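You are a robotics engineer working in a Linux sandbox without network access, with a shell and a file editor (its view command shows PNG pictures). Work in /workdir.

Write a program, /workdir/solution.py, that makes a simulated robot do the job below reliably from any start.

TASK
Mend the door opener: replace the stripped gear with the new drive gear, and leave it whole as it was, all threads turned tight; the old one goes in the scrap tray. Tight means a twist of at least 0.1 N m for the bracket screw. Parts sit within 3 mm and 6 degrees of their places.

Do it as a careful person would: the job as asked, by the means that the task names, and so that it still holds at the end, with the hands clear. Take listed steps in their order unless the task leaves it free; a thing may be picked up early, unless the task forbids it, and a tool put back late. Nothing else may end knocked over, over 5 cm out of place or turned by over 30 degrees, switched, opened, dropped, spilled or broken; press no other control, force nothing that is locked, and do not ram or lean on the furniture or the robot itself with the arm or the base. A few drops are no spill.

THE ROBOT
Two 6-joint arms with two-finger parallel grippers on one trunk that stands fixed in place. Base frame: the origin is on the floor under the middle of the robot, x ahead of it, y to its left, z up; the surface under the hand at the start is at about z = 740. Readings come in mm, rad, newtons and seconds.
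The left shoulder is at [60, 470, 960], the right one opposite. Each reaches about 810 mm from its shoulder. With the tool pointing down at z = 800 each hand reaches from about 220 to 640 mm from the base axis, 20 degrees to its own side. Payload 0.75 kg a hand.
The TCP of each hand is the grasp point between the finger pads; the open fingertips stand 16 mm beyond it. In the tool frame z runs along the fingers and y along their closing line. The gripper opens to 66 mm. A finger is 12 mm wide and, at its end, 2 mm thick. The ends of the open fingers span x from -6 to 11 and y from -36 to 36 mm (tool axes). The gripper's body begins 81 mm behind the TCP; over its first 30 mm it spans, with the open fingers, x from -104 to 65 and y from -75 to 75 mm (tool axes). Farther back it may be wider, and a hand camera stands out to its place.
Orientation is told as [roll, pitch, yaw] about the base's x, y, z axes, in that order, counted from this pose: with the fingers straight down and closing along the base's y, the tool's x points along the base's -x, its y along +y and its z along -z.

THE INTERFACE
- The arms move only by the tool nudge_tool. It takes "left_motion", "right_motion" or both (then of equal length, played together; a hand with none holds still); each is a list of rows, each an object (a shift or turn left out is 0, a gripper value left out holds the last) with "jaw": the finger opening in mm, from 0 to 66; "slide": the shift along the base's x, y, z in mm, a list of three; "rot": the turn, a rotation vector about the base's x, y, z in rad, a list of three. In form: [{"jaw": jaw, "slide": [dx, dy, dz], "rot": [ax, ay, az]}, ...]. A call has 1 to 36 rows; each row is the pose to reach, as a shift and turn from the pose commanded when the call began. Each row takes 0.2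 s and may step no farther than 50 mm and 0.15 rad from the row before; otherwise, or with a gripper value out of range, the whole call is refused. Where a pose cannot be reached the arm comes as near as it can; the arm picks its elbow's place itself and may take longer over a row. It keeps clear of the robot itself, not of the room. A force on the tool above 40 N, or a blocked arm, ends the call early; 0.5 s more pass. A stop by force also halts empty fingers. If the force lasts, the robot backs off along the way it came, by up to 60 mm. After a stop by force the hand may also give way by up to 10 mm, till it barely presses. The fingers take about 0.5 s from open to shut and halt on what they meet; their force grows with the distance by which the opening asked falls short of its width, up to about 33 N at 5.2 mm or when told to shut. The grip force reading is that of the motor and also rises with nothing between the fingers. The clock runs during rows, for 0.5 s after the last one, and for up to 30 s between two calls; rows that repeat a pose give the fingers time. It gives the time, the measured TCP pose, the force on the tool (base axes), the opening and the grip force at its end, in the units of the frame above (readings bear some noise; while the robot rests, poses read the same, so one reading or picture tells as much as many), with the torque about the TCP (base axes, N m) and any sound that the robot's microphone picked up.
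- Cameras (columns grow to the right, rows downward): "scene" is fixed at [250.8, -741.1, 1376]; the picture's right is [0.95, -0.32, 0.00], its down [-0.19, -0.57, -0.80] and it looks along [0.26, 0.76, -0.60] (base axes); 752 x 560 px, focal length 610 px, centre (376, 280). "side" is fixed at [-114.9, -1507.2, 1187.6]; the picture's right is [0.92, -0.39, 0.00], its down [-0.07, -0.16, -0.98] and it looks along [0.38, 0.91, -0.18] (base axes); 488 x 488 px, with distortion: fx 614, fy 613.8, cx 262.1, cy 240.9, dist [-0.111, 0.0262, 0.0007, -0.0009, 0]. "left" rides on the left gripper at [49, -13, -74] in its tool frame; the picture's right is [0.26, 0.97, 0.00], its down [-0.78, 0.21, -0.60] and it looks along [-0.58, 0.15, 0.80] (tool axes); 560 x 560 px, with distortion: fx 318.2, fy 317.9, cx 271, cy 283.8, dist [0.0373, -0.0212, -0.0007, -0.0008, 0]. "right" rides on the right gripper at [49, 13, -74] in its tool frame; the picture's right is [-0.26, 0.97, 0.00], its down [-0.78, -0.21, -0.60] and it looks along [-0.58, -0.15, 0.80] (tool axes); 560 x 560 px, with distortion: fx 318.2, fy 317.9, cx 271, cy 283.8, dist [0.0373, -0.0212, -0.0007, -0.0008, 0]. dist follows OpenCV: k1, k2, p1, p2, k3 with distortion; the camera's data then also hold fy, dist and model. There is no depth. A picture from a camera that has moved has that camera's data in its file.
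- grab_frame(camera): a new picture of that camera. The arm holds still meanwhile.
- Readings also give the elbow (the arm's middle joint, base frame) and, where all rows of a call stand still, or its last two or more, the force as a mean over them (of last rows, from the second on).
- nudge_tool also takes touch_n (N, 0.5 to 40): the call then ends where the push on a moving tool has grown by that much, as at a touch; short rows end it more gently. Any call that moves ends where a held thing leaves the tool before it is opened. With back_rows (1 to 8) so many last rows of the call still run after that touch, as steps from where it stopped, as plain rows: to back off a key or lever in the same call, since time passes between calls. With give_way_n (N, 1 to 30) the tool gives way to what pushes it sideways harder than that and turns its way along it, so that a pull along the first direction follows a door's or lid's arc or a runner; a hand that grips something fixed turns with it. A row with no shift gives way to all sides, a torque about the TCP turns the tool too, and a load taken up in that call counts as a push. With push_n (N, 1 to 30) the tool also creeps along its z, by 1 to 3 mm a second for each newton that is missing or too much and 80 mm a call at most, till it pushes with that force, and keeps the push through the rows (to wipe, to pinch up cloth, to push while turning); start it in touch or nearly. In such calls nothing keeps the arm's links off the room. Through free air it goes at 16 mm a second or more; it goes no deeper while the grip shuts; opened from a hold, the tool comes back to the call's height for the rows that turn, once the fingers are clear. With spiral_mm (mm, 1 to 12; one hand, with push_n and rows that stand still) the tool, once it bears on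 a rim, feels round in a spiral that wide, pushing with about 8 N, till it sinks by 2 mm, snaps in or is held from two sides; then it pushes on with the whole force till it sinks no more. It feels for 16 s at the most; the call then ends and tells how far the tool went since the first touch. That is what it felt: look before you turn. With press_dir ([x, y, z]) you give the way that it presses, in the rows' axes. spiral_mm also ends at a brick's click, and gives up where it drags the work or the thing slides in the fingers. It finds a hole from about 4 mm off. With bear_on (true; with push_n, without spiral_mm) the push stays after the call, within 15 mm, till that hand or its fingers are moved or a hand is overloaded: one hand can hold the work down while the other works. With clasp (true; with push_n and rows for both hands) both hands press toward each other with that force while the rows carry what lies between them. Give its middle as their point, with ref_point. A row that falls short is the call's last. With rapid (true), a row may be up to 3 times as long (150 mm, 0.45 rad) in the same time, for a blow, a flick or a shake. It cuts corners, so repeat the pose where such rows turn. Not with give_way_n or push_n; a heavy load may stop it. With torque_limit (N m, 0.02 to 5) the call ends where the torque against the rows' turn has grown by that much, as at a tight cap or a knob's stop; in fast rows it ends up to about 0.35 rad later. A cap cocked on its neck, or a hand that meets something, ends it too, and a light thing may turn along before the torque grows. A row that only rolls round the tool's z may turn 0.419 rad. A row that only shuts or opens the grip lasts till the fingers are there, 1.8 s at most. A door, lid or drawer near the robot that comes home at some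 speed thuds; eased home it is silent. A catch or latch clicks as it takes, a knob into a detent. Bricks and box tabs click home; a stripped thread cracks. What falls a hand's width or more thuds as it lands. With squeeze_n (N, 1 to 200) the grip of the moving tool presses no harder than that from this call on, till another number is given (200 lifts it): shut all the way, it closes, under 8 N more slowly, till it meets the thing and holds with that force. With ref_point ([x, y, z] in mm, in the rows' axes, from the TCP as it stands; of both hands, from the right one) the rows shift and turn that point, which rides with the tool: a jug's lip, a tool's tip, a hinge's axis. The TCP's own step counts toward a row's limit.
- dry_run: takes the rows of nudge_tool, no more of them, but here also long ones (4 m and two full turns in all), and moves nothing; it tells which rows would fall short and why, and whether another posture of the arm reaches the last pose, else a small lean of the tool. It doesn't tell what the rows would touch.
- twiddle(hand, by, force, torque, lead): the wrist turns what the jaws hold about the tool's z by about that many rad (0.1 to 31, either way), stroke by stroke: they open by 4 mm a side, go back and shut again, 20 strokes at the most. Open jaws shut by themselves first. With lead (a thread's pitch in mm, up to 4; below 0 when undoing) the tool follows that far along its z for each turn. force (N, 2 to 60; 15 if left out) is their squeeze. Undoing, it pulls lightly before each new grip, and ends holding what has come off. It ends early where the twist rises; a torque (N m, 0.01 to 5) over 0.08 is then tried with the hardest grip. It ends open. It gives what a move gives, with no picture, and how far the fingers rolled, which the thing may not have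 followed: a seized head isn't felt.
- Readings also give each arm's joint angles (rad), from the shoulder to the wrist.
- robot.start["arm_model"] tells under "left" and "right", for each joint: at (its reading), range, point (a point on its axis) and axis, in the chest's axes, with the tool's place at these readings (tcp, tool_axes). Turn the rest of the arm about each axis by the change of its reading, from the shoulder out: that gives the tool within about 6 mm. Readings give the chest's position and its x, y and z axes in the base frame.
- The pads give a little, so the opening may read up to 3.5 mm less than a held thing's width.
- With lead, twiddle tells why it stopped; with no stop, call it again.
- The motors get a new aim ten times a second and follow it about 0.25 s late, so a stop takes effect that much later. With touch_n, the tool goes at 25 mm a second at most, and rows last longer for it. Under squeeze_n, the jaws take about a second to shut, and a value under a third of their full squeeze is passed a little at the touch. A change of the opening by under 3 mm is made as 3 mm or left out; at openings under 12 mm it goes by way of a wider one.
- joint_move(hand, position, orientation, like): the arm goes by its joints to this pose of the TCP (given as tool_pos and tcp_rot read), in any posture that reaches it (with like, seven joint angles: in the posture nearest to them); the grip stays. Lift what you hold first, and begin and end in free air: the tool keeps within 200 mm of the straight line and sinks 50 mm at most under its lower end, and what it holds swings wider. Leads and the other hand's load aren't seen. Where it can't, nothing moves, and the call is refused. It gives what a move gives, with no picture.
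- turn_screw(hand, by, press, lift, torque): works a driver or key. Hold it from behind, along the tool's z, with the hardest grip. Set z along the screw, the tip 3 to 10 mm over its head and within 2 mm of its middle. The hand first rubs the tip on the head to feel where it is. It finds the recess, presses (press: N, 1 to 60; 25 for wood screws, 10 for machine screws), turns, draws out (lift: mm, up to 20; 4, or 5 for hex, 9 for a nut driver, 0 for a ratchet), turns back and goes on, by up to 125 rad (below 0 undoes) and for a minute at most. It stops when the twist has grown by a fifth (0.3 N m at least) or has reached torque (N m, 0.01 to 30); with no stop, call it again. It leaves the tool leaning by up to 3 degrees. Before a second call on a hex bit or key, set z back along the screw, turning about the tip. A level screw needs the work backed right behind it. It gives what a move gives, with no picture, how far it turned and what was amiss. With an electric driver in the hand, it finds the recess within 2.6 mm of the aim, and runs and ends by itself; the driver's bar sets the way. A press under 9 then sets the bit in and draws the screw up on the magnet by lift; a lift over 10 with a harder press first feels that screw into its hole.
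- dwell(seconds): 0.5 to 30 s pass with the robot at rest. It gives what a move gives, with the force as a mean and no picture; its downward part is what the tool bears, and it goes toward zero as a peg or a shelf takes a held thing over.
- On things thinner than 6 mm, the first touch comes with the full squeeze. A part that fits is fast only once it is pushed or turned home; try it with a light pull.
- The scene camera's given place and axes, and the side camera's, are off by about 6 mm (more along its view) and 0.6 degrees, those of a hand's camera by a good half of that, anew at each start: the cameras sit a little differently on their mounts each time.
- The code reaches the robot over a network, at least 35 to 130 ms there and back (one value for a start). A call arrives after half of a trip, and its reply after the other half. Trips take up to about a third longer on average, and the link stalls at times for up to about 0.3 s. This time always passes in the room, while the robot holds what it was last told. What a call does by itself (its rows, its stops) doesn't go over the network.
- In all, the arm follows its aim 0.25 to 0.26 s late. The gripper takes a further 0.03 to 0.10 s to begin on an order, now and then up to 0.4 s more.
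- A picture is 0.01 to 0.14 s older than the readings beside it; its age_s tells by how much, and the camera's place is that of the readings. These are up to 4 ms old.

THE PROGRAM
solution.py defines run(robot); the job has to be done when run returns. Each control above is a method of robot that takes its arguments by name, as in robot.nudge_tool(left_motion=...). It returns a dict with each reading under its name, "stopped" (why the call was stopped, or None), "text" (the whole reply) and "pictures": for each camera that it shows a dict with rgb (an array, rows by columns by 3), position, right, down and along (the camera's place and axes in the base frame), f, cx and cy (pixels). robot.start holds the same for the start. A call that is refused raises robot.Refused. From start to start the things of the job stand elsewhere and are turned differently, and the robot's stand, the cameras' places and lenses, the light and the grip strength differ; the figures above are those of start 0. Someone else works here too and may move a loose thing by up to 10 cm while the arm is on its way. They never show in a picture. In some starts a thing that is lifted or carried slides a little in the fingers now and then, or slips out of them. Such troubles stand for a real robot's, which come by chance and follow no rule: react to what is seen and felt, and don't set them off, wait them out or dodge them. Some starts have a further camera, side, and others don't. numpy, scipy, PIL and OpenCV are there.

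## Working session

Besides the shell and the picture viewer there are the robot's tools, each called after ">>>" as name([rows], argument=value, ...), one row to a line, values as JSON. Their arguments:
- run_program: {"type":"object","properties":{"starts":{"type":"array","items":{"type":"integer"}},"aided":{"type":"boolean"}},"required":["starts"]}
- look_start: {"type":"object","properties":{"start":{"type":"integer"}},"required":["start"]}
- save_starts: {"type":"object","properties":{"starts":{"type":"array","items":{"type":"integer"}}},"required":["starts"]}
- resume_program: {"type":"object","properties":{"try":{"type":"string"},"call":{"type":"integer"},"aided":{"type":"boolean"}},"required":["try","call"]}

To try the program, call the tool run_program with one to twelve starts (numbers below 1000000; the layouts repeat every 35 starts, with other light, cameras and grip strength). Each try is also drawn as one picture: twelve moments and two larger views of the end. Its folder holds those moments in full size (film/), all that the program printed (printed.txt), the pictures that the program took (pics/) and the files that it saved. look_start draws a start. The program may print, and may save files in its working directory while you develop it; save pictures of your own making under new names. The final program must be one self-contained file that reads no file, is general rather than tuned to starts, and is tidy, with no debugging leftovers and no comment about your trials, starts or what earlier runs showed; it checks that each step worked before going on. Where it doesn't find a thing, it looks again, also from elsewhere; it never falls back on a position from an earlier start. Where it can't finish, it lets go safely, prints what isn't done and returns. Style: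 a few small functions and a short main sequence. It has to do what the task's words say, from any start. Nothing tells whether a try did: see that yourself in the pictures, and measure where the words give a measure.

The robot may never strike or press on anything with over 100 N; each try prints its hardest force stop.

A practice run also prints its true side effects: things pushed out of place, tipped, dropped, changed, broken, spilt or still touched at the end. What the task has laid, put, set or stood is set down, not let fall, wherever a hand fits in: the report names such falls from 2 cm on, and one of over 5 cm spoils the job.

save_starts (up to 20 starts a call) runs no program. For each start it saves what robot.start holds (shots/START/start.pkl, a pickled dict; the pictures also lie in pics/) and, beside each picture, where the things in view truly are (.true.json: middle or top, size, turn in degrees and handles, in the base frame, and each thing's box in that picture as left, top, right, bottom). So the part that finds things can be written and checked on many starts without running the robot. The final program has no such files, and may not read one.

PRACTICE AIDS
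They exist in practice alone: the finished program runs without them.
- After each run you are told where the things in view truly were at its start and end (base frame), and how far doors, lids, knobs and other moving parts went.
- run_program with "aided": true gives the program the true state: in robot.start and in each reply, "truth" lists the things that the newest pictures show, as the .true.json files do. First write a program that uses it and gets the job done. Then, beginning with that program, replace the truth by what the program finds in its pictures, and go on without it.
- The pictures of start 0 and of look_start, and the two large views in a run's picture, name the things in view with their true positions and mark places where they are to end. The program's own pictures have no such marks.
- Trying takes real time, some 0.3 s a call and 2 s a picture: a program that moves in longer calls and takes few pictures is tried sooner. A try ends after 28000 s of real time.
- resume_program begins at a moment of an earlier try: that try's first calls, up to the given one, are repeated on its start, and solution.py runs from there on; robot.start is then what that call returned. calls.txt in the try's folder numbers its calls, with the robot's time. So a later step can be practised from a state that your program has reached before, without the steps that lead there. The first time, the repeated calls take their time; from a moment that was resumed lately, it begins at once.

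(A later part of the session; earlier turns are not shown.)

```bash
cd /workdir/dev; cat p/y_main.py p/z_run.py; cat p/f_carry.py
```

```text
# ---------------------------------------------------------------- the job

def park(bench, part, *riders):
    move(bench, part, bare_place(bench, part, *riders))


def lay_on(bench, part, base, height):
    move(bench, part, raised(base.T, height), base)


def take_off_bracket(bench):
    """Lay the bracket on the parked sprocket, so that its screws hang free. If they still hold it, undo them further."""
    try:
        lay_on(bench, bench.bracket, bench.sprocket, bench.sprocket.height)
    except Stuck:
        for name in SCREWS:
            spin(bench, name, -1)
        raise


def refit(bench, part):
    move(bench, part, bench.seat(part))


def refit_bracket(bench):
    """Seat the bracket, and again if a screw has tipped over instead of finding its post."""
    refit(bench, bench.bracket)
    for name in SCREWS:
        if head_height(*visit(bench, name)) is None:
            raise Missed(f'the {name} screw is not in its hole')


def go_home(bench):
    for arm in bench.arms:
        arm.travel_alone(arm.home)


def attempt(bench, action, *arguments):
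    """Do one step, and start it over after a miss."""
    for tries_left in range(6, -1, -1):
        try:
            if tries_left < 6:
                recover(bench)
            return action(bench, *arguments)
        except (Missed, bench.robot.Refused) as trouble:
            say('MISSED', trouble)  #D
            if not tries_left:
                raise Failed(trouble) from trouble


def plan(bench):
    return [('find the things', survey),
            ('take off the cap', park, bench.cap),
            ('take off the sprocket', park, bench.sprocket, bench.bracket),
            ('undo the left screw', spin, 'left', -1),
            ('undo the right screw', spin, 'right', -1),
            ('take off the bracket', take_off_bracket),
            ('put the stripped gear in the tray', lay_on, bench.old, bench.tray, 4),
            ('fit the new gear', refit, bench.new),
            ('put the bracket back', refit_bracket),
            ('run in the right screw', spin, 'right', 1),
            ('run in the left screw', spin, 'left', 1),
            ('tighten the right screw', tighten, 'right'),
            ('tighten the left screw', tighten, 'left'),
            ('put the screwdriver back', return_driver),
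            ('put the sprocket back', refit, bench.sprocket),
            ('put the cap back', refit, bench.cap),
            ('clear the hands', go_home)]
def give_up(bench):
    """Set down what is held, and take the hands clear."""
    arm = bench.holder()
    try:
        if arm and arm.load is bench.driver:
            attempt(bench, return_driver)
        elif arm:
            attempt(bench, park, arm.load)
        go_home(bench)
    except (Failed, bench.robot.Refused) as trouble:
        print(f'The hands are not clear: {trouble}')


def run(robot):
    bench = Bench(robot)
    steps = plan(bench)
    for done, (_, action, *arguments) in enumerate(steps):
        try:
            attempt(bench, action, *arguments)
        except Failed as trouble:
            print(f'Stopped: {trouble}. Not done:', ', '.join(text for text, *_ in steps[done:]))
            return give_up(bench)
    print('The new gear is in, and the opener is whole again.')
# ---------------------------------------------------------------- moving a part

SHAFT_TOP, LEDGES = 114.5, (0, 18, 50, 82)
SHIFTS = [(0, 0, 0), (0, 0, 0), (1.5, 0, 0), (-1.5, 0, 0), (0, 1.5, 0), (0, -1.5, 0)]


def spot_aslant(view, part, near, least):
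    T, good = part.aslant(view, near)
    say('aslant', part.name, T[:3, 3], np.degrees(lean(T)), good)  #D
    if good > least:
        part.T = T
    return good > least


def spot(arm, part):
    """Look for the part close to where it should be, and note its place. Tells whether it was seen."""
    view, bench = arm.view(), arm.bench
    if bench.on_shaft(part.T):
        T, good = part.fit(view, part.T, (2, 2, 3), (.01, .01), (5, 3, 2, 2))
        say('spot on shaft', part.name, gap_to(part.T, T)[:3], np.degrees(gap_to(part.T, T)[3:]), good); tell(bench, part.name)  #D
        return view.located and good > .45 and norm(gap_to(part.T, T)[:3]) < 4
    T, good = part.search(view, part.T[2, 3], part.T, 130)
    say('spot', part.name, gap_to(part.T, T)[:3], np.degrees(gap_to(part.T, T)[3:]), good); tell(bench, part.name)  #D
    if good > .48:
        part.T = flat(T) if lean(T) < .12 else T
    return part.fell and spot_aslant(view, part, flat(T), max(good + .12, .6)) or good > .48


def confirm(arm, thing):
    """Make sure that a thing is still about where it was. If not, find it and start over."""
    was = thing.T
    if not spot(arm, thing):
        if not arm.bench.on_shaft(was):
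            arm.bench.find(thing)
        raise Missed(f'the {thing.name} is not where it was')
    if norm((thing.T - was)[:3, 3]) > 20 or abs(lean(thing.T) - lean(was)) > .15:
        raise Missed(f'the {thing.name} has moved')


def let_go(arm, place):
    part = arm.load
    arm.jaw(min(part.width + 20, 64))
    arm.load, part.T, part.fell, part.askew = None, place, False, False
    arm.go(arm.over(arm.true(), 40), 12, free=False)


def take(arm, part, grip, start):
    """Pinch the part and lift it clear."""
    arm.jaw(min(part.width + 24, 64), 1)
    arm.travel(arm.over(start @ grip, 40))
    confirm(arm, part)
    start = spun(part.T, heading(start[:, 0])) if part.round else part.T
    arm.settle(arm.over(start @ grip), 2)
    arm.go(raised(start @ grip, 2), 8)
    arm.settle(start @ grip, 1.3)
    arm.jaw(0, 3, squeeze_n=200)
    say('pinched', part.name, gap_to(start @ grip, arm.true())[:3], arm.get('finger_gap'), arm.get('ft_force'))  #D
    arm.load, part.grip, part.held, part.places, part.T = part, grip, inv(arm.true()) @ start, [start], None
    part.held[1, 3] = 0
    if abs(arm.get('finger_gap') - part.width) > 3.2:
        let_go(arm, start)
        raise Missed(f'the {part.name} was not gripped well')
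    if not arm.ease(raised(arm.over(start @ grip), 4), 1):
        arm.ease(start @ grip, -1)
        let_go(arm, start)
        raise Stuck(f'the {part.name} does not come up')


def in_hand(arm, part):
    """Note how the part sits in the fingers, in which it may have slid down or swung. Gives the view."""
    view, tool, best = arm.view(of_load=True), arm.true(), (None, 0.)
    axes = turn(UP * heading(np.cross(tool[:3, 1], UP)))
    for swing, slide in itertools.product((0, .15, -.15, .4, -.4), (0, 6, 12)):
        guess = tool @ pose(PINCH + UP * slide, turn([0, swing, 0])) @ pose(-PINCH) @ part.held
        best = best_fit([best, part.fit(view, guess, (3, .7, 3), (.01, .07), axes=axes, height=max(part.pinch, 4))])
        if best[1] > .75:
            break
    T, good = best if best[1] else (tool @ part.held, 0.)  #D
    say('in hand', part.name, gap_to(part.held, inv(tool) @ T)[:3], np.degrees(gap_to(part.held, inv(tool) @ T)[3:]), good, 'at', T[:3, 3], arm.get('finger_gap')); tell(arm.bench, part.name)  #D
    arm.check_grip()
    if best[1] > .45:
        part.held = inv(tool) @ best[0]
    part.askew = part.round and (best[1] < .45 or lean(part.grip @ part.held) > .22)
    return view


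def peek(arm, goal, base):
    """Look past the load at the thing that it is to go on. Gives the goal as seen from there."""
    def fault(T):
        view = arm.masked(T, part)
        return norm(T - above) / 400 - view.shows(lay(view, base.edges, was)[1]).mean() - min(arm.room(T), 15) / 30

    part, was = arm.load, base.T
    above = raised(arm.over(goal @ part.grip), base.standoff)
    poses = [above @ pose((x, y, 0)) for x in (0, 30, 70, 110) for y in (-110, -80, -55, 55, 80, 110)]
    arm.travel(sorted(poses, key=fault)[part.misses % 4])
    say('peek', (inv(above) @ arm.true())[:3, 3], fault(arm.true()))  #D
    if base is arm.bench.opener:
        arm.view()
    else:
        confirm(arm, base)
    return pose((base.T - was)[:3, 3]) @ goal


def bring(arm, part, goal):
    """Hold the part over the goal. Gives the pose that the hand has when the part is there."""
    bench, hand = arm.bench, goal @ part.grip
    arm.travel(arm.over(hand))
    part.places.insert(0, goal)
    if not in_hand(arm, part).sharp and bench.on_shaft(goal):
        peek(arm, goal, bench.opener)
        arm.travel(arm.over(hand))
        in_hand(arm, part)
    hand = pose(goal[:3, 3] - (hand @ part.held)[:3, 3]) @ hand if part.round else goal @ inv(part.held)
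    arm.settle(arm.over(hand), 2)
    return hand


def slide_on(arm, part, hand):
    """Slide the part down the shaft and press it home. Tells whether it is there."""
    bench, snaps = arm.bench, part is arm.bench.cap
    bench.heard = ''
    if not part.askew:
        arm.land(part.held[:3, 3], apply(bench.opener.T, UP * SHAFT_TOP) + SHIFTS[part.misses % 6], 5, 4)
        arm.seek(hand)
    if snaps:
        in_hand(arm, part)
    if part.askew:
        return False
    arm.press(hand, 25 if snaps else 7)
    return 'snap' in bench.heard or not snaps


def set_down(arm, part, hand):
    arm.ease(hand, -1)
    arm.press(raised(hand, -8), 7)
    return True


def put(arm, part, goal):
    """Bring the held part over the goal, lower it until it rests, and let go."""
    hand = bring(arm, part, goal)
    down = (slide_on if arm.bench.on_shaft(goal) else set_down)(arm, part, hand)
    say('pressed', gap_to(hand, arm.true())[:3], arm.get('ft_force')); tell(arm.bench, part.name)  #D
    if not down or arm.true()[2, 3] > hand[2, 3] + 9:
        arm.go(arm.over(hand), 8, free=False)
        raise Missed(f'the {part.name} does not go down')
    let_go(arm, goal)
    confirm(arm, part)


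def move(bench, part, goal, base=None):
    """Move a part to the goal, which may lie on a loose thing, in one trip or more."""
    for _ in range(3):
        arm, grip, start, end = choose(bench, part, goal)
        if start is not None:
            take(arm, part, grip, start)
        arrives = norm((end - goal)[:3, 3]) < 1
        put(arm, part, peek(arm, end, base) if arrives and base else end)
        if arrives:
            return
    raise Failed(f'the {part.name} could not be moved')


def track(arm, part):
    """Find a part that has fallen: in its place, caught aslant on the shaft, or wherever it has come to lie."""
    bench, part.fell = arm.bench, True
    top = raised(bench.opener.T, SHAFT_TOP - 8)
    for place in part.places:
        shaft = bench.on_shaft(place)
        part.T = bench.seat(part) if shaft else place
        arm.travel(arm.over(level((top if shaft else place)[:3, 3], heading(place[:, 0])) @ part.grip, 40))
        if spot(arm, part) or shaft and spot_aslant(arm.view(), part, top, .6):
            return
    bench.find(part, heights=LEDGES)


def recover(bench):
    """After a miss: see where a lost load has gone, and fit the working arm to the opener afresh."""
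    arm = bench.working
    part = arm.load
    if part:
        part.misses += 1
    if part and not arm.holds():
        arm.load = None
        arm.jaw(20)
        arm.go(raised(arm.true(), 25), free=False)
        arm.jaw(64)
        if part is bench.driver:
            part.T = bench.block.T @ HOLSTER
        else:
            track(arm, part)
    if bench.opener.T is not None and not (arm.load and part.misses % 2):
        orient(bench, arm)
```

```bash
cd /workdir/dev; cat p/c_arm.py
```

```text
# ---------------------------------------------------------------- the arms

TIPS = np.array([3.5, 0, 16])
FINGERS = np.array([(2, 28, 8, 9), (2, -28, 8, 9), (2, 0, 8, 9), (0, 38, -30, 22), (0, -38, -30, 22)], float)
BODY = np.array([(0, 50, -85, 28), (0, -50, -85, 28), (47, 0, -84, 25), (-80, 0, -105, 28), (-45, 0, -110, 28),
                 (0, 0, -135, 45), (0, 0, -195, 42)], float)


def finger_outline(gap):
    parts = []
    for s in (-1, 1):
        near, far = np.array([8.9, s * (gap / 2 + 1.3), 16]), np.array([-1.2, s * gap / 2, 16])
        back, flank = np.array([-14.7, s * 4.1, -40]), np.array([4., s * 9.05, -20])
        parts += [line(far + [1, 0, 0], far + [9, 0, 0], (0, -s, 0), -LIGHT, 0, .5),
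                  line(far + .05 * back, far + .9 * back, (0, -s, 0), -LIGHT, 0, 2.5),
                  line(near + .1 * flank, near + .8 * flank, (1, 0, .5), -LIGHT, 0, 1.6)]
    return np.vstack(parts)


def finger_bulk(gap, side):
    corners = np.array([(-1.2, 0, 16), (8.9, 0, 16), (8.9, 1.5, 16), (-27, 7, -55), (17, 7, -55), (18, 24, -30),
                        (-20, 40, -45)])
    return (corners + [0, gap / 2, 0]) * [1, side, 1]


class Arm:
    """An arm's model, that model's errors as learnt from pictures, and the arm's moves."""
    JOINTS = [0, 1, 3, 4, 5, 6]
    FRICTION = np.array([.003, .015, .003, .002, .002, .002])
    SLACK = np.array([0, 0, .35, .4, .8, 0])  # the share of a joint's lag that it makes up once the arm moves
    REACH, LOWEST = 592, 1.2

    def __init__(self, bench, name):
        self.bench, self.name, self.side = bench, name, 1 if name == 'left' else -1
        model, chest = bench.now['arm_model'][name], np.array(bench.now['chest position'])
        self.zero, axes, points = (np.array(model[key])[self.JOINTS] for key in ('at', 'axis', 'point'))
        self.axes, self.points = axes / norm(axes, axis=1)[:, None], points + chest
        self.rest = pose(model['tcp'] + chest, turn(turn_of(np.transpose(model['tool_axes']))))
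        self.shoulder = self.points[1]
        self.picture = bench.now['pictures'][name]
        self.mount = inv(self.reading()) @ View(self.picture).T
        self.bias, self.doubt = np.zeros(9), spread(.02, .04, .04, .06, .05, .02, 10, 10, 4)
        self.sag, self.seen_at = np.array([0, .018, .006, 0, 0, 0]), self.joints()
        self.aim, self.load = None, None
        self.home = pose((300, 400 * self.side, 1060), pointing(0))

    def get(self, key):
        return np.array(self.bench.now[f'{self.name}_{key}'])

    def joints(self):
        return self.get('joint angles')[self.JOINTS]

    def wrist(self):
        return self.joints()[5] * np.sign(self.axes[5] @ self.rest[:3, 2])

    def reading(self):
        return pose(self.get('tool_pos'), Rotation.from_euler('xyz', self.get('tcp_rot')).as_matrix() @ DOWN)

    def forward(self, q):
        """The model's tool pose and Jacobian at the joint angles q."""
        T, axes, points = np.eye(4), [], []
        for axis, point, R in zip(self.axes, self.points, turn(self.axes * (q - self.zero)[:, None])):
            axes.append(T[:3, :3] @ axis)
            points.append(apply(T, point))
            T = T @ pose(point - R @ point, R)
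        T = T @ self.rest
        return T, np.vstack([np.cross(axes, T[:3, 3] - points).T, np.transpose(axes)])

    def reading_at(self, q):
        return self.forward(q)[0] @ inv(self.forward(self.joints())[0]) @ self.reading()

    @staticmethod
    def without(J, joint, gap):
        """The turns of the other joints that close the gap; the tool's lean gives way."""
        weight = np.array([1, 1, 1, 30, 30, 30.])
        return np.linalg.lstsq(np.delete(J, joint, 1) * weight[:, None], gap * weight, rcond=None)[0]

    def joints_at(self, reading, q):
        T = reading @ inv(self.reading()) @ self.forward(self.joints())[0]
        for _ in range(60):
            now, J = self.forward(q)
            d = np.linalg.solve(J, gap_to(now, T))
            if q[2] + d[2] < .1:
                d = np.insert(self.without(J, 2, gap_to(now, T) - J[:, 2] * (.1 - q[2])), 2, .1 - q[2])
            q = q + d / max(1., abs(d).max() / .3)
            if abs(d).max() < 1e-5:
                break
        return q

    def true(self, q=None):
        """Where the tool really is at the joint readings q."""
        return pose(self.bias[6:]) @ self.reading_at((self.joints() if q is None else q) + self.bias[:6])

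    def solve(self, T, q, shoulder=None):
        """Joint readings near q for the true pose T, if need be with the shoulder's angle given."""
        q = self.joints_at(pose(-self.bias[6:]) @ T, q + self.bias[:6]) - self.bias[:6]
        if shoulder is not None or q[1] > self.LOWEST:
            q[1] = shoulder or self.LOWEST
            for _ in range(4):
                q += np.insert(self.without(self.forward(q + self.bias[:6])[1], 1, gap_to(self.true(q), T)), 1, 0)
        return q

    # seeing

    def calibrate(self, least):
        """Correct the camera's mount from the outline of the fingers."""
        view, E = View(self.bench.picture(self.name), self.mount), finger_outline(self.get('finger_gap'))
        T, good, _ = best_fit(fit(view, E, np.eye(4), PINCH, spread(5, 5, 5, .005, .005, .005), pose(p), (7, 5, 3, 2, 2), 4)
                              for p in itertools.product(range(-10, 11, 4), repeat=3))
        say('calibrate', self.name, T[:3, 3], good)  #D
        if good > least:
            self.mount = inv(T) @ self.mount
        return good > least

    def masked(self, tool, load):
        """The last picture as a view from this pose of the tool, less what the fingers and the load hide."""
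        view = View(self.picture, tool @ self.mount)
        for side in (-1, 1):
            view = view.without(apply(tool, finger_bulk(self.get('finger_gap'), side)))
        return view.without(apply(tool @ load.held, load.hull)) if load else view

    def view(self, of_load=False):
        """A new picture. Where it shows the opener, that corrects the arm's model."""
        self.picture, where = self.bench.picture(self.name), self.bench.opener.T
        blur = np.inf if where is None else self.locate(self.masked(self.true(), self.load), self.bench.landmarks(), where)
        view = self.masked(self.true(), None if of_load else self.load)
        view.located, view.sharp = blur < np.inf, blur < 1.2
        self.bench.note(self, view)  #D
        return view

    def locate(self, view, E, where):
        """Correct the model from the outline E, known to stand at where. Gives the doubt left about the hand's place."""
        q, tool = self.joints(), self.true()
        drift = .0005 + abs(q - self.seen_at)[[0, 1, 2, 2, 2, 5]] * [.012, .012, .012, .012, .012, .0024]
        doubt = self.doubt + spread(*drift, .2, .2, .2)
        H = np.hstack([self.forward(q + self.bias[:6])[1], np.eye(6)[:, :3]])
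        S = H @ doubt @ H.T + spread(.1, .1, .1, .001, .001, .001)
        guesses = sweep(view, E, where, 60, 3, 4) if np.trace(S[:3, :3]) > 16 else []
        T, good, left = best_fit(fit(view, E, where, tool[:3, 3], S, guess) for guess in guesses + [where])
        target, gain = where @ inv(T) @ tool, doubt @ H.T @ inv(S)
        say('  locate', self.name, gap_to(tool, target)[:3], np.degrees(gap_to(tool, target)[3:]), good, np.sqrt(np.diag(left))[:3])  #D
        if good < min(.42 + .015 * norm((target - tool)[:3, 3]), .75):
            return np.inf
        for _ in range(3):
            self.bias = self.bias + gain @ gap_to(self.true(), target)
        self.doubt, self.seen_at = doubt - gain @ (S - left) @ gain.T, q
        return np.sqrt(np.diag(left)[:2].max())

    # planning

    def stretch(self, T):
        """From the shoulder to the wrist."""
        return T[:3, 3] - 200 * T[:3, 2] - self.shoulder

    def twist(self, T):
        """The hand's yaw, counted from the arm's own heading."""
        return heading(turn(-UP * heading(self.stretch(T))) @ np.cross(T[:3, 1], UP))

    def between(self, A, B, shares):
        """Poses on the straight way from A to B, turning the way that the wrist can."""
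        yaw = UP * (self.twist(B) - self.twist(A) + heading(self.stretch(B)) - heading(self.stretch(A)))
        rest = turn_of(turn(-yaw) @ B[:3, :3] @ A[:3, :3].T)
        return [pose(A[:3, 3] * (1 - s) + B[:3, 3] * s, turn(yaw * s) @ turn(rest * s) @ A[:3, :3]) for s in shares]

    def within_reach(self, T, spare=12):
        v = self.stretch(T)
        excess = 1 - np.sqrt((self.REACH - spare) ** 2 - v[2] ** 2) / norm(v[:2])
        return pose(-max(excess, 0) * v * [1, 1, 0]) @ T

    def clearance(self, T, whole=True):
        """How far the forearm and the hand stay from all things; if whole, also the fingers and their load."""
        v = self.stretch(T)
        rise = UP - v * v[2] / (v @ v)
        elbow = v / 2 + rise / norm(rise) * np.sqrt(max(303 ** 2 - v @ v / 4, 0))
        balls = np.vstack([BODY, FINGERS]) if whole else BODY
        if whole and self.load:
            balls = np.vstack([balls, np.pad(apply(self.load.held, self.load.bulk), ((0, 0), (0, 1)))])
        P = np.vstack([apply(T, balls[:, :3]), self.shoulder + np.linspace(v, elbow, 7)])
        return (self.bench.distance(P, self.load) - np.r_[balls[:, 3], np.full(7, 32)]).min()

    def room(self, T, whole=True):
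        return min(self.clearance(T, whole), 3 * (self.REACH - norm(self.stretch(T))), norm(T[:2, 3]) - 215)

    def over(self, T, least=30):
        """The lowest pose above T from which the hand can move sideways."""
        return next((raised(T, h) for h in range(least, 220, 5) if self.clearance(raised(T, h)) > 10), raised(T, least))

    def route(self, A, B):
        """The lowest clear way from A to B. It may be as tight as an end is, but only close to that end."""
        def lift(T):
            enough = min(15, *(room - 1 + .25 * norm((T - P)[:2, 3]) for P, room in ends))
            heights = np.arange(0, max(1120 - T[2, 3], 1), 8)
            return next((h for h in heights if self.clearance(self.within_reach(raised(T, h))) > enough), heights[-1])

        ends, d = [(T, self.clearance(T)) for T in (A, B)], gap_to(A, self.between(A, B, [.5])[0])
        poses = self.between(A, B, np.linspace(0, 1, 3 + int(norm(d[:3]) / 7 + norm(d[3:]) / .08)))
        lifts, corners = maximum_filter1d([lift(T) for T in poses], 3), [0]
        while corners[-1] < len(poses) - 1:
            rises = lifts[corners[-1] + 1:] - lifts[corners[-1]]
            corners.append(len(poses) - 1 - np.argmax((rises / np.arange(1, len(rises) + 1))[::-1]))
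        say('  route', self.name, A[:3, 3].round(), [raised(poses[k], lifts[k])[:3, 3].round() for k in corners if lifts[k]], B[:3, 3].round())  #D
        return [self.within_reach(raised(poses[k], lifts[k])) for k in corners if lifts[k]] + [B]

    # moving

    def sync(self):
        """Command the pose that the arm is in, so that the commanded pose is known."""
        self.aim = self.reading_at(self.joints() - self.sag)
        self.bench.call('joint_move', hand=self.name, position=self.aim[:3, 3].tolist(),
                        orientation=Rotation.from_matrix(self.aim[:3, :3] @ DOWN).as_euler('xyz').tolist(),
                        like=np.insert(self.joints(), 2, 0).tolist())

    def send(self, steps, jaw=None, **options):
        """Play shifts and turns from the commanded pose. Tells whether they ran to their end."""
        grip = {} if jaw is None else {'jaw': jaw}
        rows = [dict(slide=d[:3].tolist(), rot=d[3:].tolist(), **grip) for d in steps]
        reply = self.bench.call('nudge_tool', **{self.name + '_motion': rows}, **options)
        stopped = reply['stopped'] or 'out of reach' in reply['text']
        self.aim = moved(self.aim, steps[-1])
        if stopped:
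            say('STOPPED', stopped, self.true()[:3, 3], self.get('finger_gap'))  #D
            self.sync()
        return not stopped

    def go(self, T, step=25., stiff=False, free=True, bear=0.):
        """Move straight to the true pose T, leading each joint by its sag and friction, and the shoulder by bear."""
        start, now = self.joints(), self.true()
        half = self.between(now, T, [.5])[0]
        n = int(max(1, np.ceil(norm(gap_to(now, T)[:3]) / step), np.ceil(norm(gap_to(now, half)[3:]) / .055)))
        shares = np.r_[.5, 1:n, n - .3, n - .08, n] / n if n > 1 else [1]
        aims, q, way = [], start, np.zeros(6)
        for P in self.between(now, T, shares):
            last, q = q, self.solve(P, q, start[1] if stiff else None)
            way = np.clip(way + (q - last) / .004, -1, 1)
            aims.append(self.reading_at(q - self.sag + self.FRICTION * way + [0, bear, 0, 0, 0, 0]))
        if not self.follow(aims + aims[-1:]):
            return False
        if free:
            off = self.joints() - self.joints_at(self.aim, self.joints())
            slid = (abs(way) == 1) & ((self.joints() - start) * way > .005)
            seen = np.where(slid, off + self.FRICTION * way, np.clip(self.sag, off - self.FRICTION, off + self.FRICTION))
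            self.sag = self.sag + .3 * (seen - self.sag)
        return True

    def follow(self, aims):
        d = gap_to(self.aim, aims[0])
        n = int(max(norm(d[:3]) / 45, norm(d[3:]) / .14)) + 1
        aims = [moved(self.aim, d * k / n) for k in range(1, n)] + aims
        return all(self.send([gap_to(self.aim, A) for A in aims[k:k + 24]]) for k in range(0, len(aims), 24))

    def settle(self, T, tolerance=1., tries=3):
        for _ in range(tries):
            d = gap_to(self.true(), T)
            if norm(d[:3] * [1, 1, .6]) > tolerance or norm(d[3:]) > .025:
                self.go(T, stiff=abs(self.solve(T, self.joints())[1] - self.joints()[1]) < .015)

    def travel(self, T):
        """Go to T round all that is known to stand in the way. The other arm makes room first."""
        for arm in self.bench.arms:
            if arm is not self and arm.true()[1, 3] * arm.side < 350:
                arm.travel_alone(arm.home)
        self.bench.working = self
        self.travel_alone(T)

    def travel_alone(self, T):
        for stop in self.route(self.true(), T):
            if not self.go(stop, 25 if self.load else 35):
                raise Missed(f'the {self.name} arm was stopped on its way')

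    def roll(self, angle, wait=0, sink=0, **options):
        """Wait so many rows, bear down, and turn the hand while the wrist keeps the fingertips in place."""
        steps, wrist = [np.zeros(6)] * wait, apply(self.aim, (0, 0, -200))
        for a in np.linspace(0, angle, int(abs(angle) / .4) + 2):
            T = self.aim @ level((0, 0, 0), a)
            swing = turn(np.cross(apply(T, TIPS) - wrist, apply(self.aim, TIPS) - wrist) / 216 ** 2)
            steps.append(gap_to(self.aim, pose(wrist - UP * sink, swing) @ pose(-wrist) @ T))
        return self.send(steps, **options)

    def jaw(self, gap, rows=2, **options):
        return self.send([np.zeros(6)] * rows, gap, **options)

    def holds(self):
        return self.get('finger_gap') > self.load.width - 6

    def check_grip(self):
        if not self.holds():
            raise Missed(f'the {self.load.name} is not in the hand')

    def land(self, point, goal, clear, depth, tolerance=.5):
        """Sink by the shoulder alone while the wrist steers a point of the hand over the goal.

        The point stays clear above the goal until it is centred; then it is led to that depth below it.
        """
        for left in range(20, -1, -1):
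            q, tool, step = self.joints(), self.true(), np.zeros(6)
            J, aim = self.forward(q + self.bias[:6])[1], self.joints_at(self.aim, q)
            J = J[:3] + np.cross(J[3:].T, tool[:3, :3] @ point).T
            miss = goal - apply(tool, point) + np.r_[J[:2] @ (self.SLACK * (q - aim - self.sag)), 0]
            say('    land', -miss)  #D
            centred = bool(not left or norm(miss[:2]) < tolerance and -miss[2] < clear + 1.5)
            step[1] = (miss[2] - depth if centred else np.clip(miss[2] + clear, -4, 0)) / J[2, 1]
            step[3:5] = np.linalg.solve(J[:2, 3:5], miss[:2] - .7 * J[:2, 1] * step[1] if centred else .8 * miss[:2])
            self.follow([self.reading_at(aim + step * share) for share in (.25, .5, .75) * centred + (1, 1, 1)])
            if self.load:
                self.check_grip()
            if centred:
                say('    landed', apply(self.true(), point) - goal, self.get('ft_force'), 20 - left)  #D
                return

    def ease(self, T, way):
        """Go up (way 1) or down to T in short steps, and rock the load where it binds. Tells whether it got there."""
        rock, left = 2, way * (T - self.true())[2, 3]
        while left > 4.5 and rock < 6 and self.holds():
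            self.go(raised(T, -way * max(left - 14, -3)), 5, free=False)
            say('   ease', gap_to(T, self.true())[:3], self.get('ft_force'))  #D
            if way * (T - self.true())[2, 3] > max(left - 4, 4.5):
                rock, y = rock + .7, self.true()[:3, 1]
                self.send([np.r_[rock * (np.cross(y, UP) * np.sin(a) + .4 * y * np.sin(2 * a)),
                                 self.load.play * (UP * np.sin(2 * a) + .3 * y * np.sin(3 * a))]
                           for a in np.linspace(0, 2 * np.pi, 17)[1:]])
                say('    rock', gap_to(T, self.true())[:3], self.get('ft_force'))  #D
            left = way * (T - self.true())[2, 3]
        self.check_grip()
        return left < 4.5

    def seek(self, T):
        """Push the load lightly down to T, and feel round for the way where it bears on a rim."""
        for _ in range(3):
            reply = self.bench.call('nudge_tool', **{self.name + '_motion': [{}, {}]}, push_n=6, spiral_mm=5,
                                    press_dir=[0, 0, -1])
            say('   seek', gap_to(T, self.true())[:3], self.get('ft_force'), str(reply['stopped'])[29:90], reply.get('heard'))  #D
            self.sync()
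            self.check_grip()
            if (self.true() - T)[2, 3] < 4.5:
                return

    def press(self, T, force):
        """Push down in small steps until the tool bears that force, something snaps home, or it is well below T."""
        for _ in range(force):
            if self.get('ft_force')[2] > force or 'snap' in self.bench.heard or (T - self.true())[2, 3] > 4:
                break
            self.send([np.r_[-3 * UP, 0, 0, 0]])
```

```bash
cd /workdir/dev; cat p/b_things.py p/d_bench.py p/e_move.py p/g_screws.py
```

```text
# ---------------------------------------------------------------- the things
# Each frame has its origin in the middle of the thing's underside; the opener's lies under its shaft.

PLATE = np.vstack([
    line((-60.3, -90, 18), (-60.3, 200, 18), (-1, 0, 0), BLUE, 2),
    line((-60, -90.1, 18), (105, -90.1, 18), (0, -1, 0), BLUE, 2, 4),
    line((-60, 200.9, 18), (105, 200.9, 18), (0, 1, 0), BLUE, 2, 4),
    line((105.1, -90, 48.7), (105.1, 120, 48.7), (1, 0, 0), BLUE),
    line((-75.5, -105, 13), (-75.5, 216, 13), (-1, 0, 0), WOOD, 0, 6),
    line((-75, -105.4, 13), (119, -105.4, 13), (0, -1, 0), WOOD, 0, 6),
    line((-75, 216.3, 13), (119, 216.3, 13), (0, 1, 0), WOOD, 0, 6)])
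BRACKET = oblong(20, 72, 3.5, BLUE, 3.5, step=2)
BRACKET = BRACKET[abs(BRACKET[:, 1]) > 43]
POSTS = np.vstack([ring(3, 71, -LIGHT, n=12, at=(0, y)) for y in (-58, 58)])
SCREWS = {'left': (0, 58, 77.5), 'right': (0, -58, 77.5)}
HEAD = ring(5.4, 0, -BLUE, n=16)
FITTINGS = np.vstack([ring(13, 85, -BLUE), *(placed(HEAD, pose(p)) for p in SCREWS.values())])
HOLE = ring(4.5, 0, -LIGHT, n=16)
PINCH = np.array([2., 0, 10])
HOLSTER = pose((0, -60, 5))


class Thing:
    """What a thing looks like, how it is held, and where it is."""
    grain, bridge, turns, phases, sure, shown, play = .1, 6, 2, (0,), .6, .5, .14
    detail, standoff, T, held, misses, fell, askew = None, 15, None, None, 0, False, False

    def __init__(self, name, size, edges, colour, mark, **more):
        self.name, self.edges, self.colour, self.mark = name, edges, colour, np.array(mark)
        x, y, z = np.array(size) / [2, 2, 1]
        self.patch, self.height, self.boxes, self.round = size[:2], z, [(-x, -y, 0, x, y, z)], x == y
        self.hull = turned((x, 0), (x, z / 2), (x / 2, z)) if self.round else list(itertools.product((-x, x), (-y, y), (0, z)))
        self.bulk = np.array([(a * x, b * y, 0) for a in (-1, 0, 1) for b in (-1, -.5, 0, .5, 1)
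                              if not self.round or a * a + b * b < 1.3])
        self.__dict__.update(more)

    def fit(self, view, T, shift, tilt, reaches=(10, 7, 5, 3, 2, 2), axes=np.eye(3), height=0):
        """The pose near T that fits best, and how well. Shift and tilt are the doubts along and about the axes."""
        edges, grain = self.detail if self.detail and max(shift) < 5 else (self.edges, self.grain)
        view, axes = view.coarser(T[:3, 3], grain), np.kron(np.eye(2), axes)
        doubt = axes @ spread(*shift, *tilt, .1) @ axes.T
        found, good, _ = best_fit(fit(view, edges, T @ level((0, 0, 0), phase), apply(T, UP * height), doubt,
                                      reaches=reaches) for phase in self.phases)
        if self.round:
            found = found @ level((0, 0, 0), -heading((inv(T) @ found)[:, 0]))
        return found, good * min(1, view.shows(lay(view, edges, found)[1]).mean() / self.shown)

    def guesses(self, view, z):
        """Poses at the height z that the patches of the thing's colour suggest."""
        for patch in view.patches(self.colour, z + self.mark[2], self.patch, self.bridge):
            for yaw in np.linspace(0, 2 * np.pi, 1 if self.round else self.turns, endpoint=False):
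                T = patch @ level((0, 0, 0), yaw) @ pose(-self.mark)
                yield T if self.round else level(sweep(view, self.edges, T, 21, count=1)[0][:3, 3], heading(T[:, 0]))

    def search(self, view, z=TABLE, near=None, radius=np.inf):
        """The best fit of the thing, upright at the height z."""
        guesses = [T for T in self.guesses(view, z) if near is None or norm((T - near)[:2, 3]) < radius]
        if near is not None:
            guesses = [T for T in guesses if self.round or T[:2, 0] @ near[:2, 0] > 0]
            guesses += [pose((x, y, 0)) @ near for x, y in ((0, 0), (18, 18), (18, -18), (-18, 18), (-18, -18))]
        return best_fit(self.fit(view, T, (20, 20, 6), (.02, .02)) for T in guesses)

    def aslant(self, view, near):
        """The best fit of the thing, tilted any way, about the level pose near."""
        tilts = [np.zeros(3), *.4 * ring(1, 0, LIGHT, n=8)[:, :3]]
        T, _ = best_fit(self.fit(view, near @ pose(R=turn(tilt)), (8, 8, 12), (.15, .15)) for tilt in tilts)
        return self.fit(view, T, (4, 4, 8), (.15, .15))

    def grips(self):
        """Poses of the hand in the frame of the thing: tilted more and more about the closing line."""
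        ways = [(0, 1)] if self.round else [(side * np.pi / 2, sign) for side in (-1, 1) for sign in (-1, 1)]
        return [pose(UP * max(self.pinch, 4 if self.fell else -9), pointing(yaw, sign * tilt)) @ pose(-PINCH)
                for yaw, sign in ways for tilt in np.arange(0, .6 if self.round else .36, .07)]


def make_things():
    bore = ring(6.3, 30, -LIGHT, n=12)
    gear = dict(mark=(0, 0, 12), grain=1.5, seat=34, pinch=22, width=28.4,
                detail=(np.vstack([bore, ring(28.2, 13.5, -LIGHT, n=32)]), .6))
    holes = [ring(3.2, 70, -LIGHT, n=8, at=(0, y)) for y in (5, 55)]
    return dict(
        opener=Thing('opener', (40, 144, 0), np.vstack([PLATE, placed(BRACKET, pose(UP * 72))]), blue, (0, 0, 77),
                     bridge=70, sure=.5,
                     boxes=[(-76, -106, 0, 119, 217, 20), (98, -90, 0, 108, 200, 50), (0, 85, 0, 90, 200, 92),
                            (-55, 95, 0, -5, 195, 55), (-22, -72, 0, 22, 72, 82), (-25, -25, 0, 25, 25, 119)]),
        cap=Thing('shaft cap', (25, 25, 17), ring(11.45, 17, RED, 17), red, (0, 0, 12),
                  grain=.5, seat=102, pinch=11, width=22.4),
        sprocket=Thing('sprocket', (48, 48, 17), toothed(20, 25.7, 12, 4, DARK, 4), grey, (0, 0, 3),
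                       grain=.6, phases=(0, .13, .26, .39), seat=85, pinch=11.5, width=22.4),
        bracket=Thing('bracket', (40, 144, 14), BRACKET, blue, (0, 0, 5),
                      grain=.4, bridge=30, play=.02, seat=72, pinch=-3, width=39.8,
                      detail=(np.vstack([BRACKET, ring(12.9, 12.3, -BLUE, n=48)]), .4)),
        old=Thing('stripped gear', (71, 71, 30), ring(34, 13, WOOD, 13, 48), yellow, **gear),
        new=Thing('new gear', (71, 71, 30), np.vstack([bore, ring(34, 13, WHITE, 13, 48)]), white, **gear),
        tray=Thing('scrap tray', (110, 130, 28), oblong(55, 65, 28, RED, 28, 14), red, (0, 0, 20), grain=1.5, turns=1,
                   shown=.4, standoff=130),
        block=Thing('screwdriver block', (70, 162, 70), np.vstack([oblong(35, 81, 70, PALE, 0, 3), *holes]), yellow,
                    (0, -60, 197), patch=(34, 34), turns=24, grain=1, sure=.7, shown=.9),
        driver=Thing('screwdriver', (44, 44, 207), None, yellow, (0, 0, 195), width=24, play=.1,
                     bulk=np.outer(np.arange(0, 200, 20), UP), hull=turned((10, 97), (16, 110), (16, 135))))
# ---------------------------------------------------------------- the bench

PLATFORM = 180, 838


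class Bench:
    """The robot, the things before it, and the bare table as far as it has been seen."""

    def __init__(self, robot):
        self.robot, self.now, self.things = robot, robot.start, make_things()
        self.__dict__.update(self.things)
        self.left, self.right = self.arms = Arm(self, 'left'), Arm(self, 'right')
        self.working, self.heard, self.table = self.right, '', np.zeros(MAP.shape[:2], bool)

    def call(self, name, **arguments):
        reply = getattr(self.robot, name)(**arguments)
        if 'left_tool_pos' in reply:
            self.now, self.heard = reply, f"{self.heard} {reply.get('heard', '')}".strip()
        return reply

    def picture(self, camera):
        self.call('dwell', seconds=.5)
        return self.call('grab_frame', camera=camera)['pictures'][camera]

    def distance(self, P, *ignored):
        """How far the points P are from the nearest thing, or from the robot's own platform."""
        least = norm(np.maximum(P[:, ::2] - PLATFORM, 0), axis=1)
        for thing in self.things.values():
            if thing.T is not None and thing not in ignored:
                p = ((P - thing.T[:3, 3]) @ thing.T[:3, :3])[:, None]
                low, high = np.hsplit(np.array(thing.boxes), 2)
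                d = np.maximum(low - p, p - high)
                least = np.minimum(least, (norm(np.maximum(d, 0), axis=2) + np.minimum(d.max(2), 0)).min(1))
        return least

    def nearest(self, T):
        return min(self.arms, key=lambda arm: norm(T[:3, 3] - arm.shoulder))

    def holder(self):
        return next((arm for arm in self.arms if arm.load), None)

    def on_shaft(self, T):
        return norm((T - self.opener.T)[:2, 3]) < 8 and T[2, 3] > TABLE + 25

    def seat(self, part):
        return raised(self.opener.T, part.seat)

    def landmarks(self):
        """The opener's outline: with the bracket while that is on, and its fittings while the screwdriver is out."""
        if any(arm.load is self.driver for arm in self.arms):
            return np.vstack([self.opener.edges, FITTINGS])
        return self.opener.edges if self.bracket.T is not None and self.on_shaft(self.bracket.T) else np.vstack([PLATE, POSTS])

    def scene(self):
        view = View(self.picture('scene'))
        self.note(None, view)  #D
        return view

    def lookouts(self, thing):
        """Pictures from ever more places, those nearest to the thing's last place first."""
        yield self.scene()
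        places = [(arm, pose((330, y * arm.side, 1050), pointing(0, tilt)))
                  for y in (130, 400, 260) for arm in self.arms for tilt in (0, .45)]
        if thing.T is not None:
            places.sort(key=lambda place: abs(place[1][1, 3] - thing.T[1, 3]))
        for arm, T in places:
            arm.travel(T)
            yield arm.view()
            yield self.scene()

    def past_opener(self, view):
        """The view less all that the opener hides."""
        for box in self.opener.boxes if self.opener.T is not None else ():
            view = view.without(apply(self.opener.T, list(itertools.product(*zip(box[:3], box[3:])))))
        return view

    def find(self, thing, views=(), heights=(0,)):
        """Find a thing that stands at one of these heights over the table, in these views or else in new ones."""
        for view in itertools.chain(views, self.lookouts(thing)):
            self.map_table(view)
            tries = [(self.past_opener(view), TABLE), *((view, TABLE + z) for z in heights)]
            T, good, z = best_fit((*thing.search(seen, z), z) for seen, z in tries)
            say('find', thing.name, None if T is None else T[:3, 3], good)  #D
            if good > thing.sure:
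                thing.T = raised(flat(T), z - T[2, 3])
                return
        raise Failed(f'the {thing.name} was not found')

    def map_table(self, view):
        self.table |= cv2.morphologyEx(brown(*view.plan(TABLE)).astype(np.uint8), cv2.MORPH_CLOSE, np.ones((7, 7))) > 0


def orient(bench, arm):
    """Fit an arm's model to the opener from high above it. Gives that view."""
    arm.doubt = arm.doubt + spread(*[.005] * 6, 2, 2, 2)
    for shift in ((-50, 0, 290), (-90, 40, 290), (-30, -40, 290), (-70, 0, 290)):
        arm.travel(arm.within_reach(pose(apply(bench.opener.T, shift) + [0, 30 * arm.side, 0], pointing(0))))
        view = arm.view()
        if view.located:
            return view
    raise Failed(f'the {arm.name} hand does not see the opener')


def survey(bench):
    """Find all things, and fit each arm's model to the opener."""
    views = [View(bench.now['pictures']['scene'])]
    for arm in bench.arms:
        arm.sync()
        arm.go(pose([*arm.true()[:2, 3], arm.home[2, 3]], pointing(0)), 35)
        for x, y, least in ((0, 0, .9), (80, 0, .85), (40, 70, .8), (40, -70, .7)):
            arm.go(pose((x, y, 0)) @ arm.home, 35)
            if arm.calibrate(least):
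                break
        else:
            raise Failed(f'the {arm.name} camera does not see its fingers')
    views.append(bench.scene())
    bench.find(bench.opener, views)
    for part in (bench.cap, bench.sprocket, bench.bracket, bench.old):
        part.T = bench.seat(part)
    for arm in bench.arms:
        views.insert(0, orient(bench, arm))
    for view in views:
        bench.map_table(view)
    for thing in (bench.block, bench.tray, bench.new):
        bench.find(thing, views)
    bench.driver.T = bench.block.T @ HOLSTER
# ---------------------------------------------------------------- choosing a grip and a place

def stance(arm, part, grip, T, any_yaw):
    """The cost of holding a part at T with this grip, and the part's pose at the best yaw."""
    bench, best = arm.bench, (np.inf, T)
    ahead = heading(T[:3, 3] - arm.shoulder) - heading(-grip[:, 0])
    lift = TABLE + 130 - T[2, 3] if bench.on_shaft(T) else 40
    for option in [spun(T, ahead + yaw) for yaw in sorted(np.arange(-5, 6) * .35, key=abs)] if any_yaw else [T]:
        hand = option @ grip
        cost = 50 * lean(hand) + 4 * arm.twist(hand) ** 2 + .3 * max(norm(arm.stretch(hand)) - 565, 0)
        if cost < best[0] and abs(arm.twist(hand)) < 2.3 and norm(arm.stretch(raised(hand, lift))) < arm.REACH:
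            room = min(arm.room(hand, False), arm.room(raised(hand, lift), False))
            if not bench.on_shaft(T) and not part.round:
                room = min(room, bench.distance(apply(option, part.bulk - UP * 15), part, bench.sprocket).min() - 8)
            best = min(best, (cost + 2 * max(15 - room, 0) + 6 * max(3 - room, 0), option), key=first)
    return best


def holds(bench, part, goal=None):
    """Ways to hold a part where it is, or at a goal: the cost, the arm, the grip and the part's pose."""
    if goal is None and part.T is None:
        return [(0, bench.holder(), part.grip, None)]
    pairs = [(bench.holder(), part.grip)] if part.T is None else itertools.product(bench.arms, part.grips())
    T, any_yaw = (part.T, part.round) if goal is None else (goal, part.round or not bench.on_shaft(goal))
    return [(cost, arm, grip, P) for arm, grip in pairs for cost, P in [stance(arm, part, grip, T, any_yaw)]]


def free_spot(bench, part, *trips):
    """The cost and pose of the best bare place for the part.

    Each further trip to that place names a part, its height there, and the holds at the trip's other end.
    """
    inside = 2 * cv2.distanceTransform(bench.table.astype(np.uint8), cv2.DIST_L2, 3)[::6, ::6].ravel()
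    P = np.c_[MAP[::6, ::6].reshape(-1, 2), np.full(len(inside), TABLE)]
    P = P[(inside > 42) & (bench.distance(P, part) > part.patch[0] / 2 + 20)]
    trips = [(thing, z, sorted(ways, key=first)) for thing, z, ways in [(part, 0, holds(bench, part)), *trips]]
    best = 1e5, None
    for p in sorted(P, key=lambda p: norm(p - bench.opener.T[:3, 3])):
        away = p - bench.opener.T[:3, 3]
        cost = norm(away) / 12 + max(away[0], 0) / 6 + sum(ways[0][0] for _, _, ways in trips)
        for thing, z, ways in trips:
            extra = np.inf
            for there, arm, grip, _ in ways:
                if there < ways[0][0] + min(extra, best[0] - cost, 30):
                    extra = min(extra, there - ways[0][0] + stance(arm, thing, grip, level(p + UP * z), True)[0])
            cost += min(extra, 1e6)
        best = min(best, (cost, level(p)), key=first)
    say('free spot', part.name, best[0], None if best[1] is None else best[1][:3, 3])  #D
    return best


def choose(bench, part, goal):
    """The arm, the grip and the part's two poses for one trip to the goal, or to a stop on the way."""
    def cheapest(goal):
        return min(((a[0] + b[0], *a[1:], b[3]) for a, b in zip(holds(bench, part), holds(bench, part, goal))), key=first)

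    cost, *way = cheapest(goal)
    if part.round and part.T is None and (cost > 90 or part.askew or part.misses % 3 == 0):
        cost, *way = cheapest(bare_place(bench, part))
    elif part.round and part.T is not None and cost > 50:
        relay, stop = free_spot(bench, part, (part, 0, holds(bench, part, goal)))
        if relay < cost - 10 and norm((stop - part.T)[:3, 3]) > 30:
            cost, *way = cheapest(stop)
    say('choose', part.name, way[0].name, 'cost', cost, 'tilt', np.degrees(lean(way[1])), *[f'{T[:3, 3].round()} {way[0].twist(T @ way[1]):.2f} {way[0].clearance(T @ way[1], False):.0f}' for T in way[2:] if T is not None])  #D
    if cost == np.inf:
        raise Failed(f'the {part.name} is out of reach')
    return way


def bare_place(bench, part, *riders):
    """A place on the table for a part, where the riders can later be laid on it."""
    _, place = free_spot(bench, part, *((rider, part.height, holds(bench, rider)) for rider in riders))
    if place is None:
        raise Failed(f'there is no room for the {part.name}')
    return place
# ---------------------------------------------------------------- turning a screw by hand

RISE, PITCH, STROKE = 6, 1, 2.8
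LEAD = PITCH * STROKE / np.pi


def leaning(arm, p, angle):
    """The pose with the fingertips at p and the wrist at that angle, leaning outward no more than the reach needs."""
    poses = [pose(p, pointing(heading(p - arm.shoulder), tilt)) for tilt in np.arange(0, .3, .01)]
    T = next((T for T in poses if norm(arm.stretch(T @ pose(-UP * TIPS))) < 584), poses[-1])
    return T @ level((0, 0, 0), angle) @ pose(-TIPS)


def visit(bench, name):
    """Bring the nearer hand over a screw. Gives that arm, and the place of the head when it is seated."""
    seated = apply(bench.opener.T, SCREWS[name])
    arm = bench.nearest(pose(seated))
    arm.jaw(30, 1)
    arm.travel(leaning(arm, seated + UP * 25, 0))
    arm.view()
    return arm, seated


def head_height(arm, seated):
    """How far a screw's head stands over its seat, as seen from two sides; None if it is not upright in its hole."""
    arm.jaw(30, 1)
    arm.go(leaning(arm, seated + UP * 25, arm.wrist()), free=False)
    for angles in ((-1.3, 1.3), (.8, -.8), (-1.7, .3)):
        T, doubt, seen = pose(seated + UP * RISE / 2), spread(1, 1, 4, .01, .01, .01), 0
        for angle in angles:
            arm.roll(angle - arm.wrist())
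            view = arm.view()
            T, good, doubt = fit(view, HEAD, T, T[:3, 3], doubt + spread(.4, .4, .2, 0, 0, 0), reaches=(8, 5, 3, 2, 2))
            seen += view.located * good
            say('  head', T[:3, 3] - seated, good, view.located); tell(arm.bench, 'bracket screw')  #D
        if seen > 1.4:
            return T[2, 3] - seated[2]


def stroke(arm, p, way, squeeze):
    """Pinch a head with the fingertips at p and roll it, inward if way is 1. Tells whether the pinch held."""
    arm.jaw(21, 1)
    arm.go(leaning(arm, p + UP * 16, arm.wrist()), free=False)
    arm.roll(-way * STROKE - arm.wrist())
    arm.go(leaning(arm, p + UP * 8, arm.wrist()), free=False)
    for _ in range(3):
        arm.land(TIPS, p, 4.5, 2, .8)
        if apply(arm.true(), TIPS)[2] < p[2] + 1.8:
            break
    a = apply(arm.true(), TIPS) - p  #D
    arm.roll(way * STROKE - arm.wrist(), wait=4, sink=3, jaw=0, squeeze_n=squeeze)
    say('  stroke', a, apply(arm.true(), TIPS) - p, arm.get('ft_force'), arm.get('finger_gap'))  #D
    if arm.get('finger_gap') < 8:
        arm.go(raised(arm.true(), 12), free=False)
    return arm.get('finger_gap') > 8


def spin(bench, name, way):
    """Run a screw in to its seat (way 1) or out of its thread (way -1) with the fingers.

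    The head's height and the strokes so far tell how many are left; one more is added to be sure.
    """
    (arm, seated), gone, finished = visit(bench, name), 0, False
    for _ in range(10):
        height = head_height(arm, seated)
        if height is None and way < 0:
            return
        if height is None:
            raise Missed(f'the {name} screw is not in its hole')
        left = max(height if way > 0 else RISE - min(height + .6, gone), 0)
        if left < 1.2 and finished:
            return
        strokes, squeeze = 4 if left > 4.5 else int(left / LEAD) + 2, 200 if way < 0 and height < 2 else 14
        held = next((k for k in range(strokes) if not stroke(arm, seated - UP, way, squeeze)), strokes)
        gone, finished = gone + held * LEAD, left <= 4.5 and (held == strokes or way > 0)
    raise Failed(f'the {name} screw does not turn')
```

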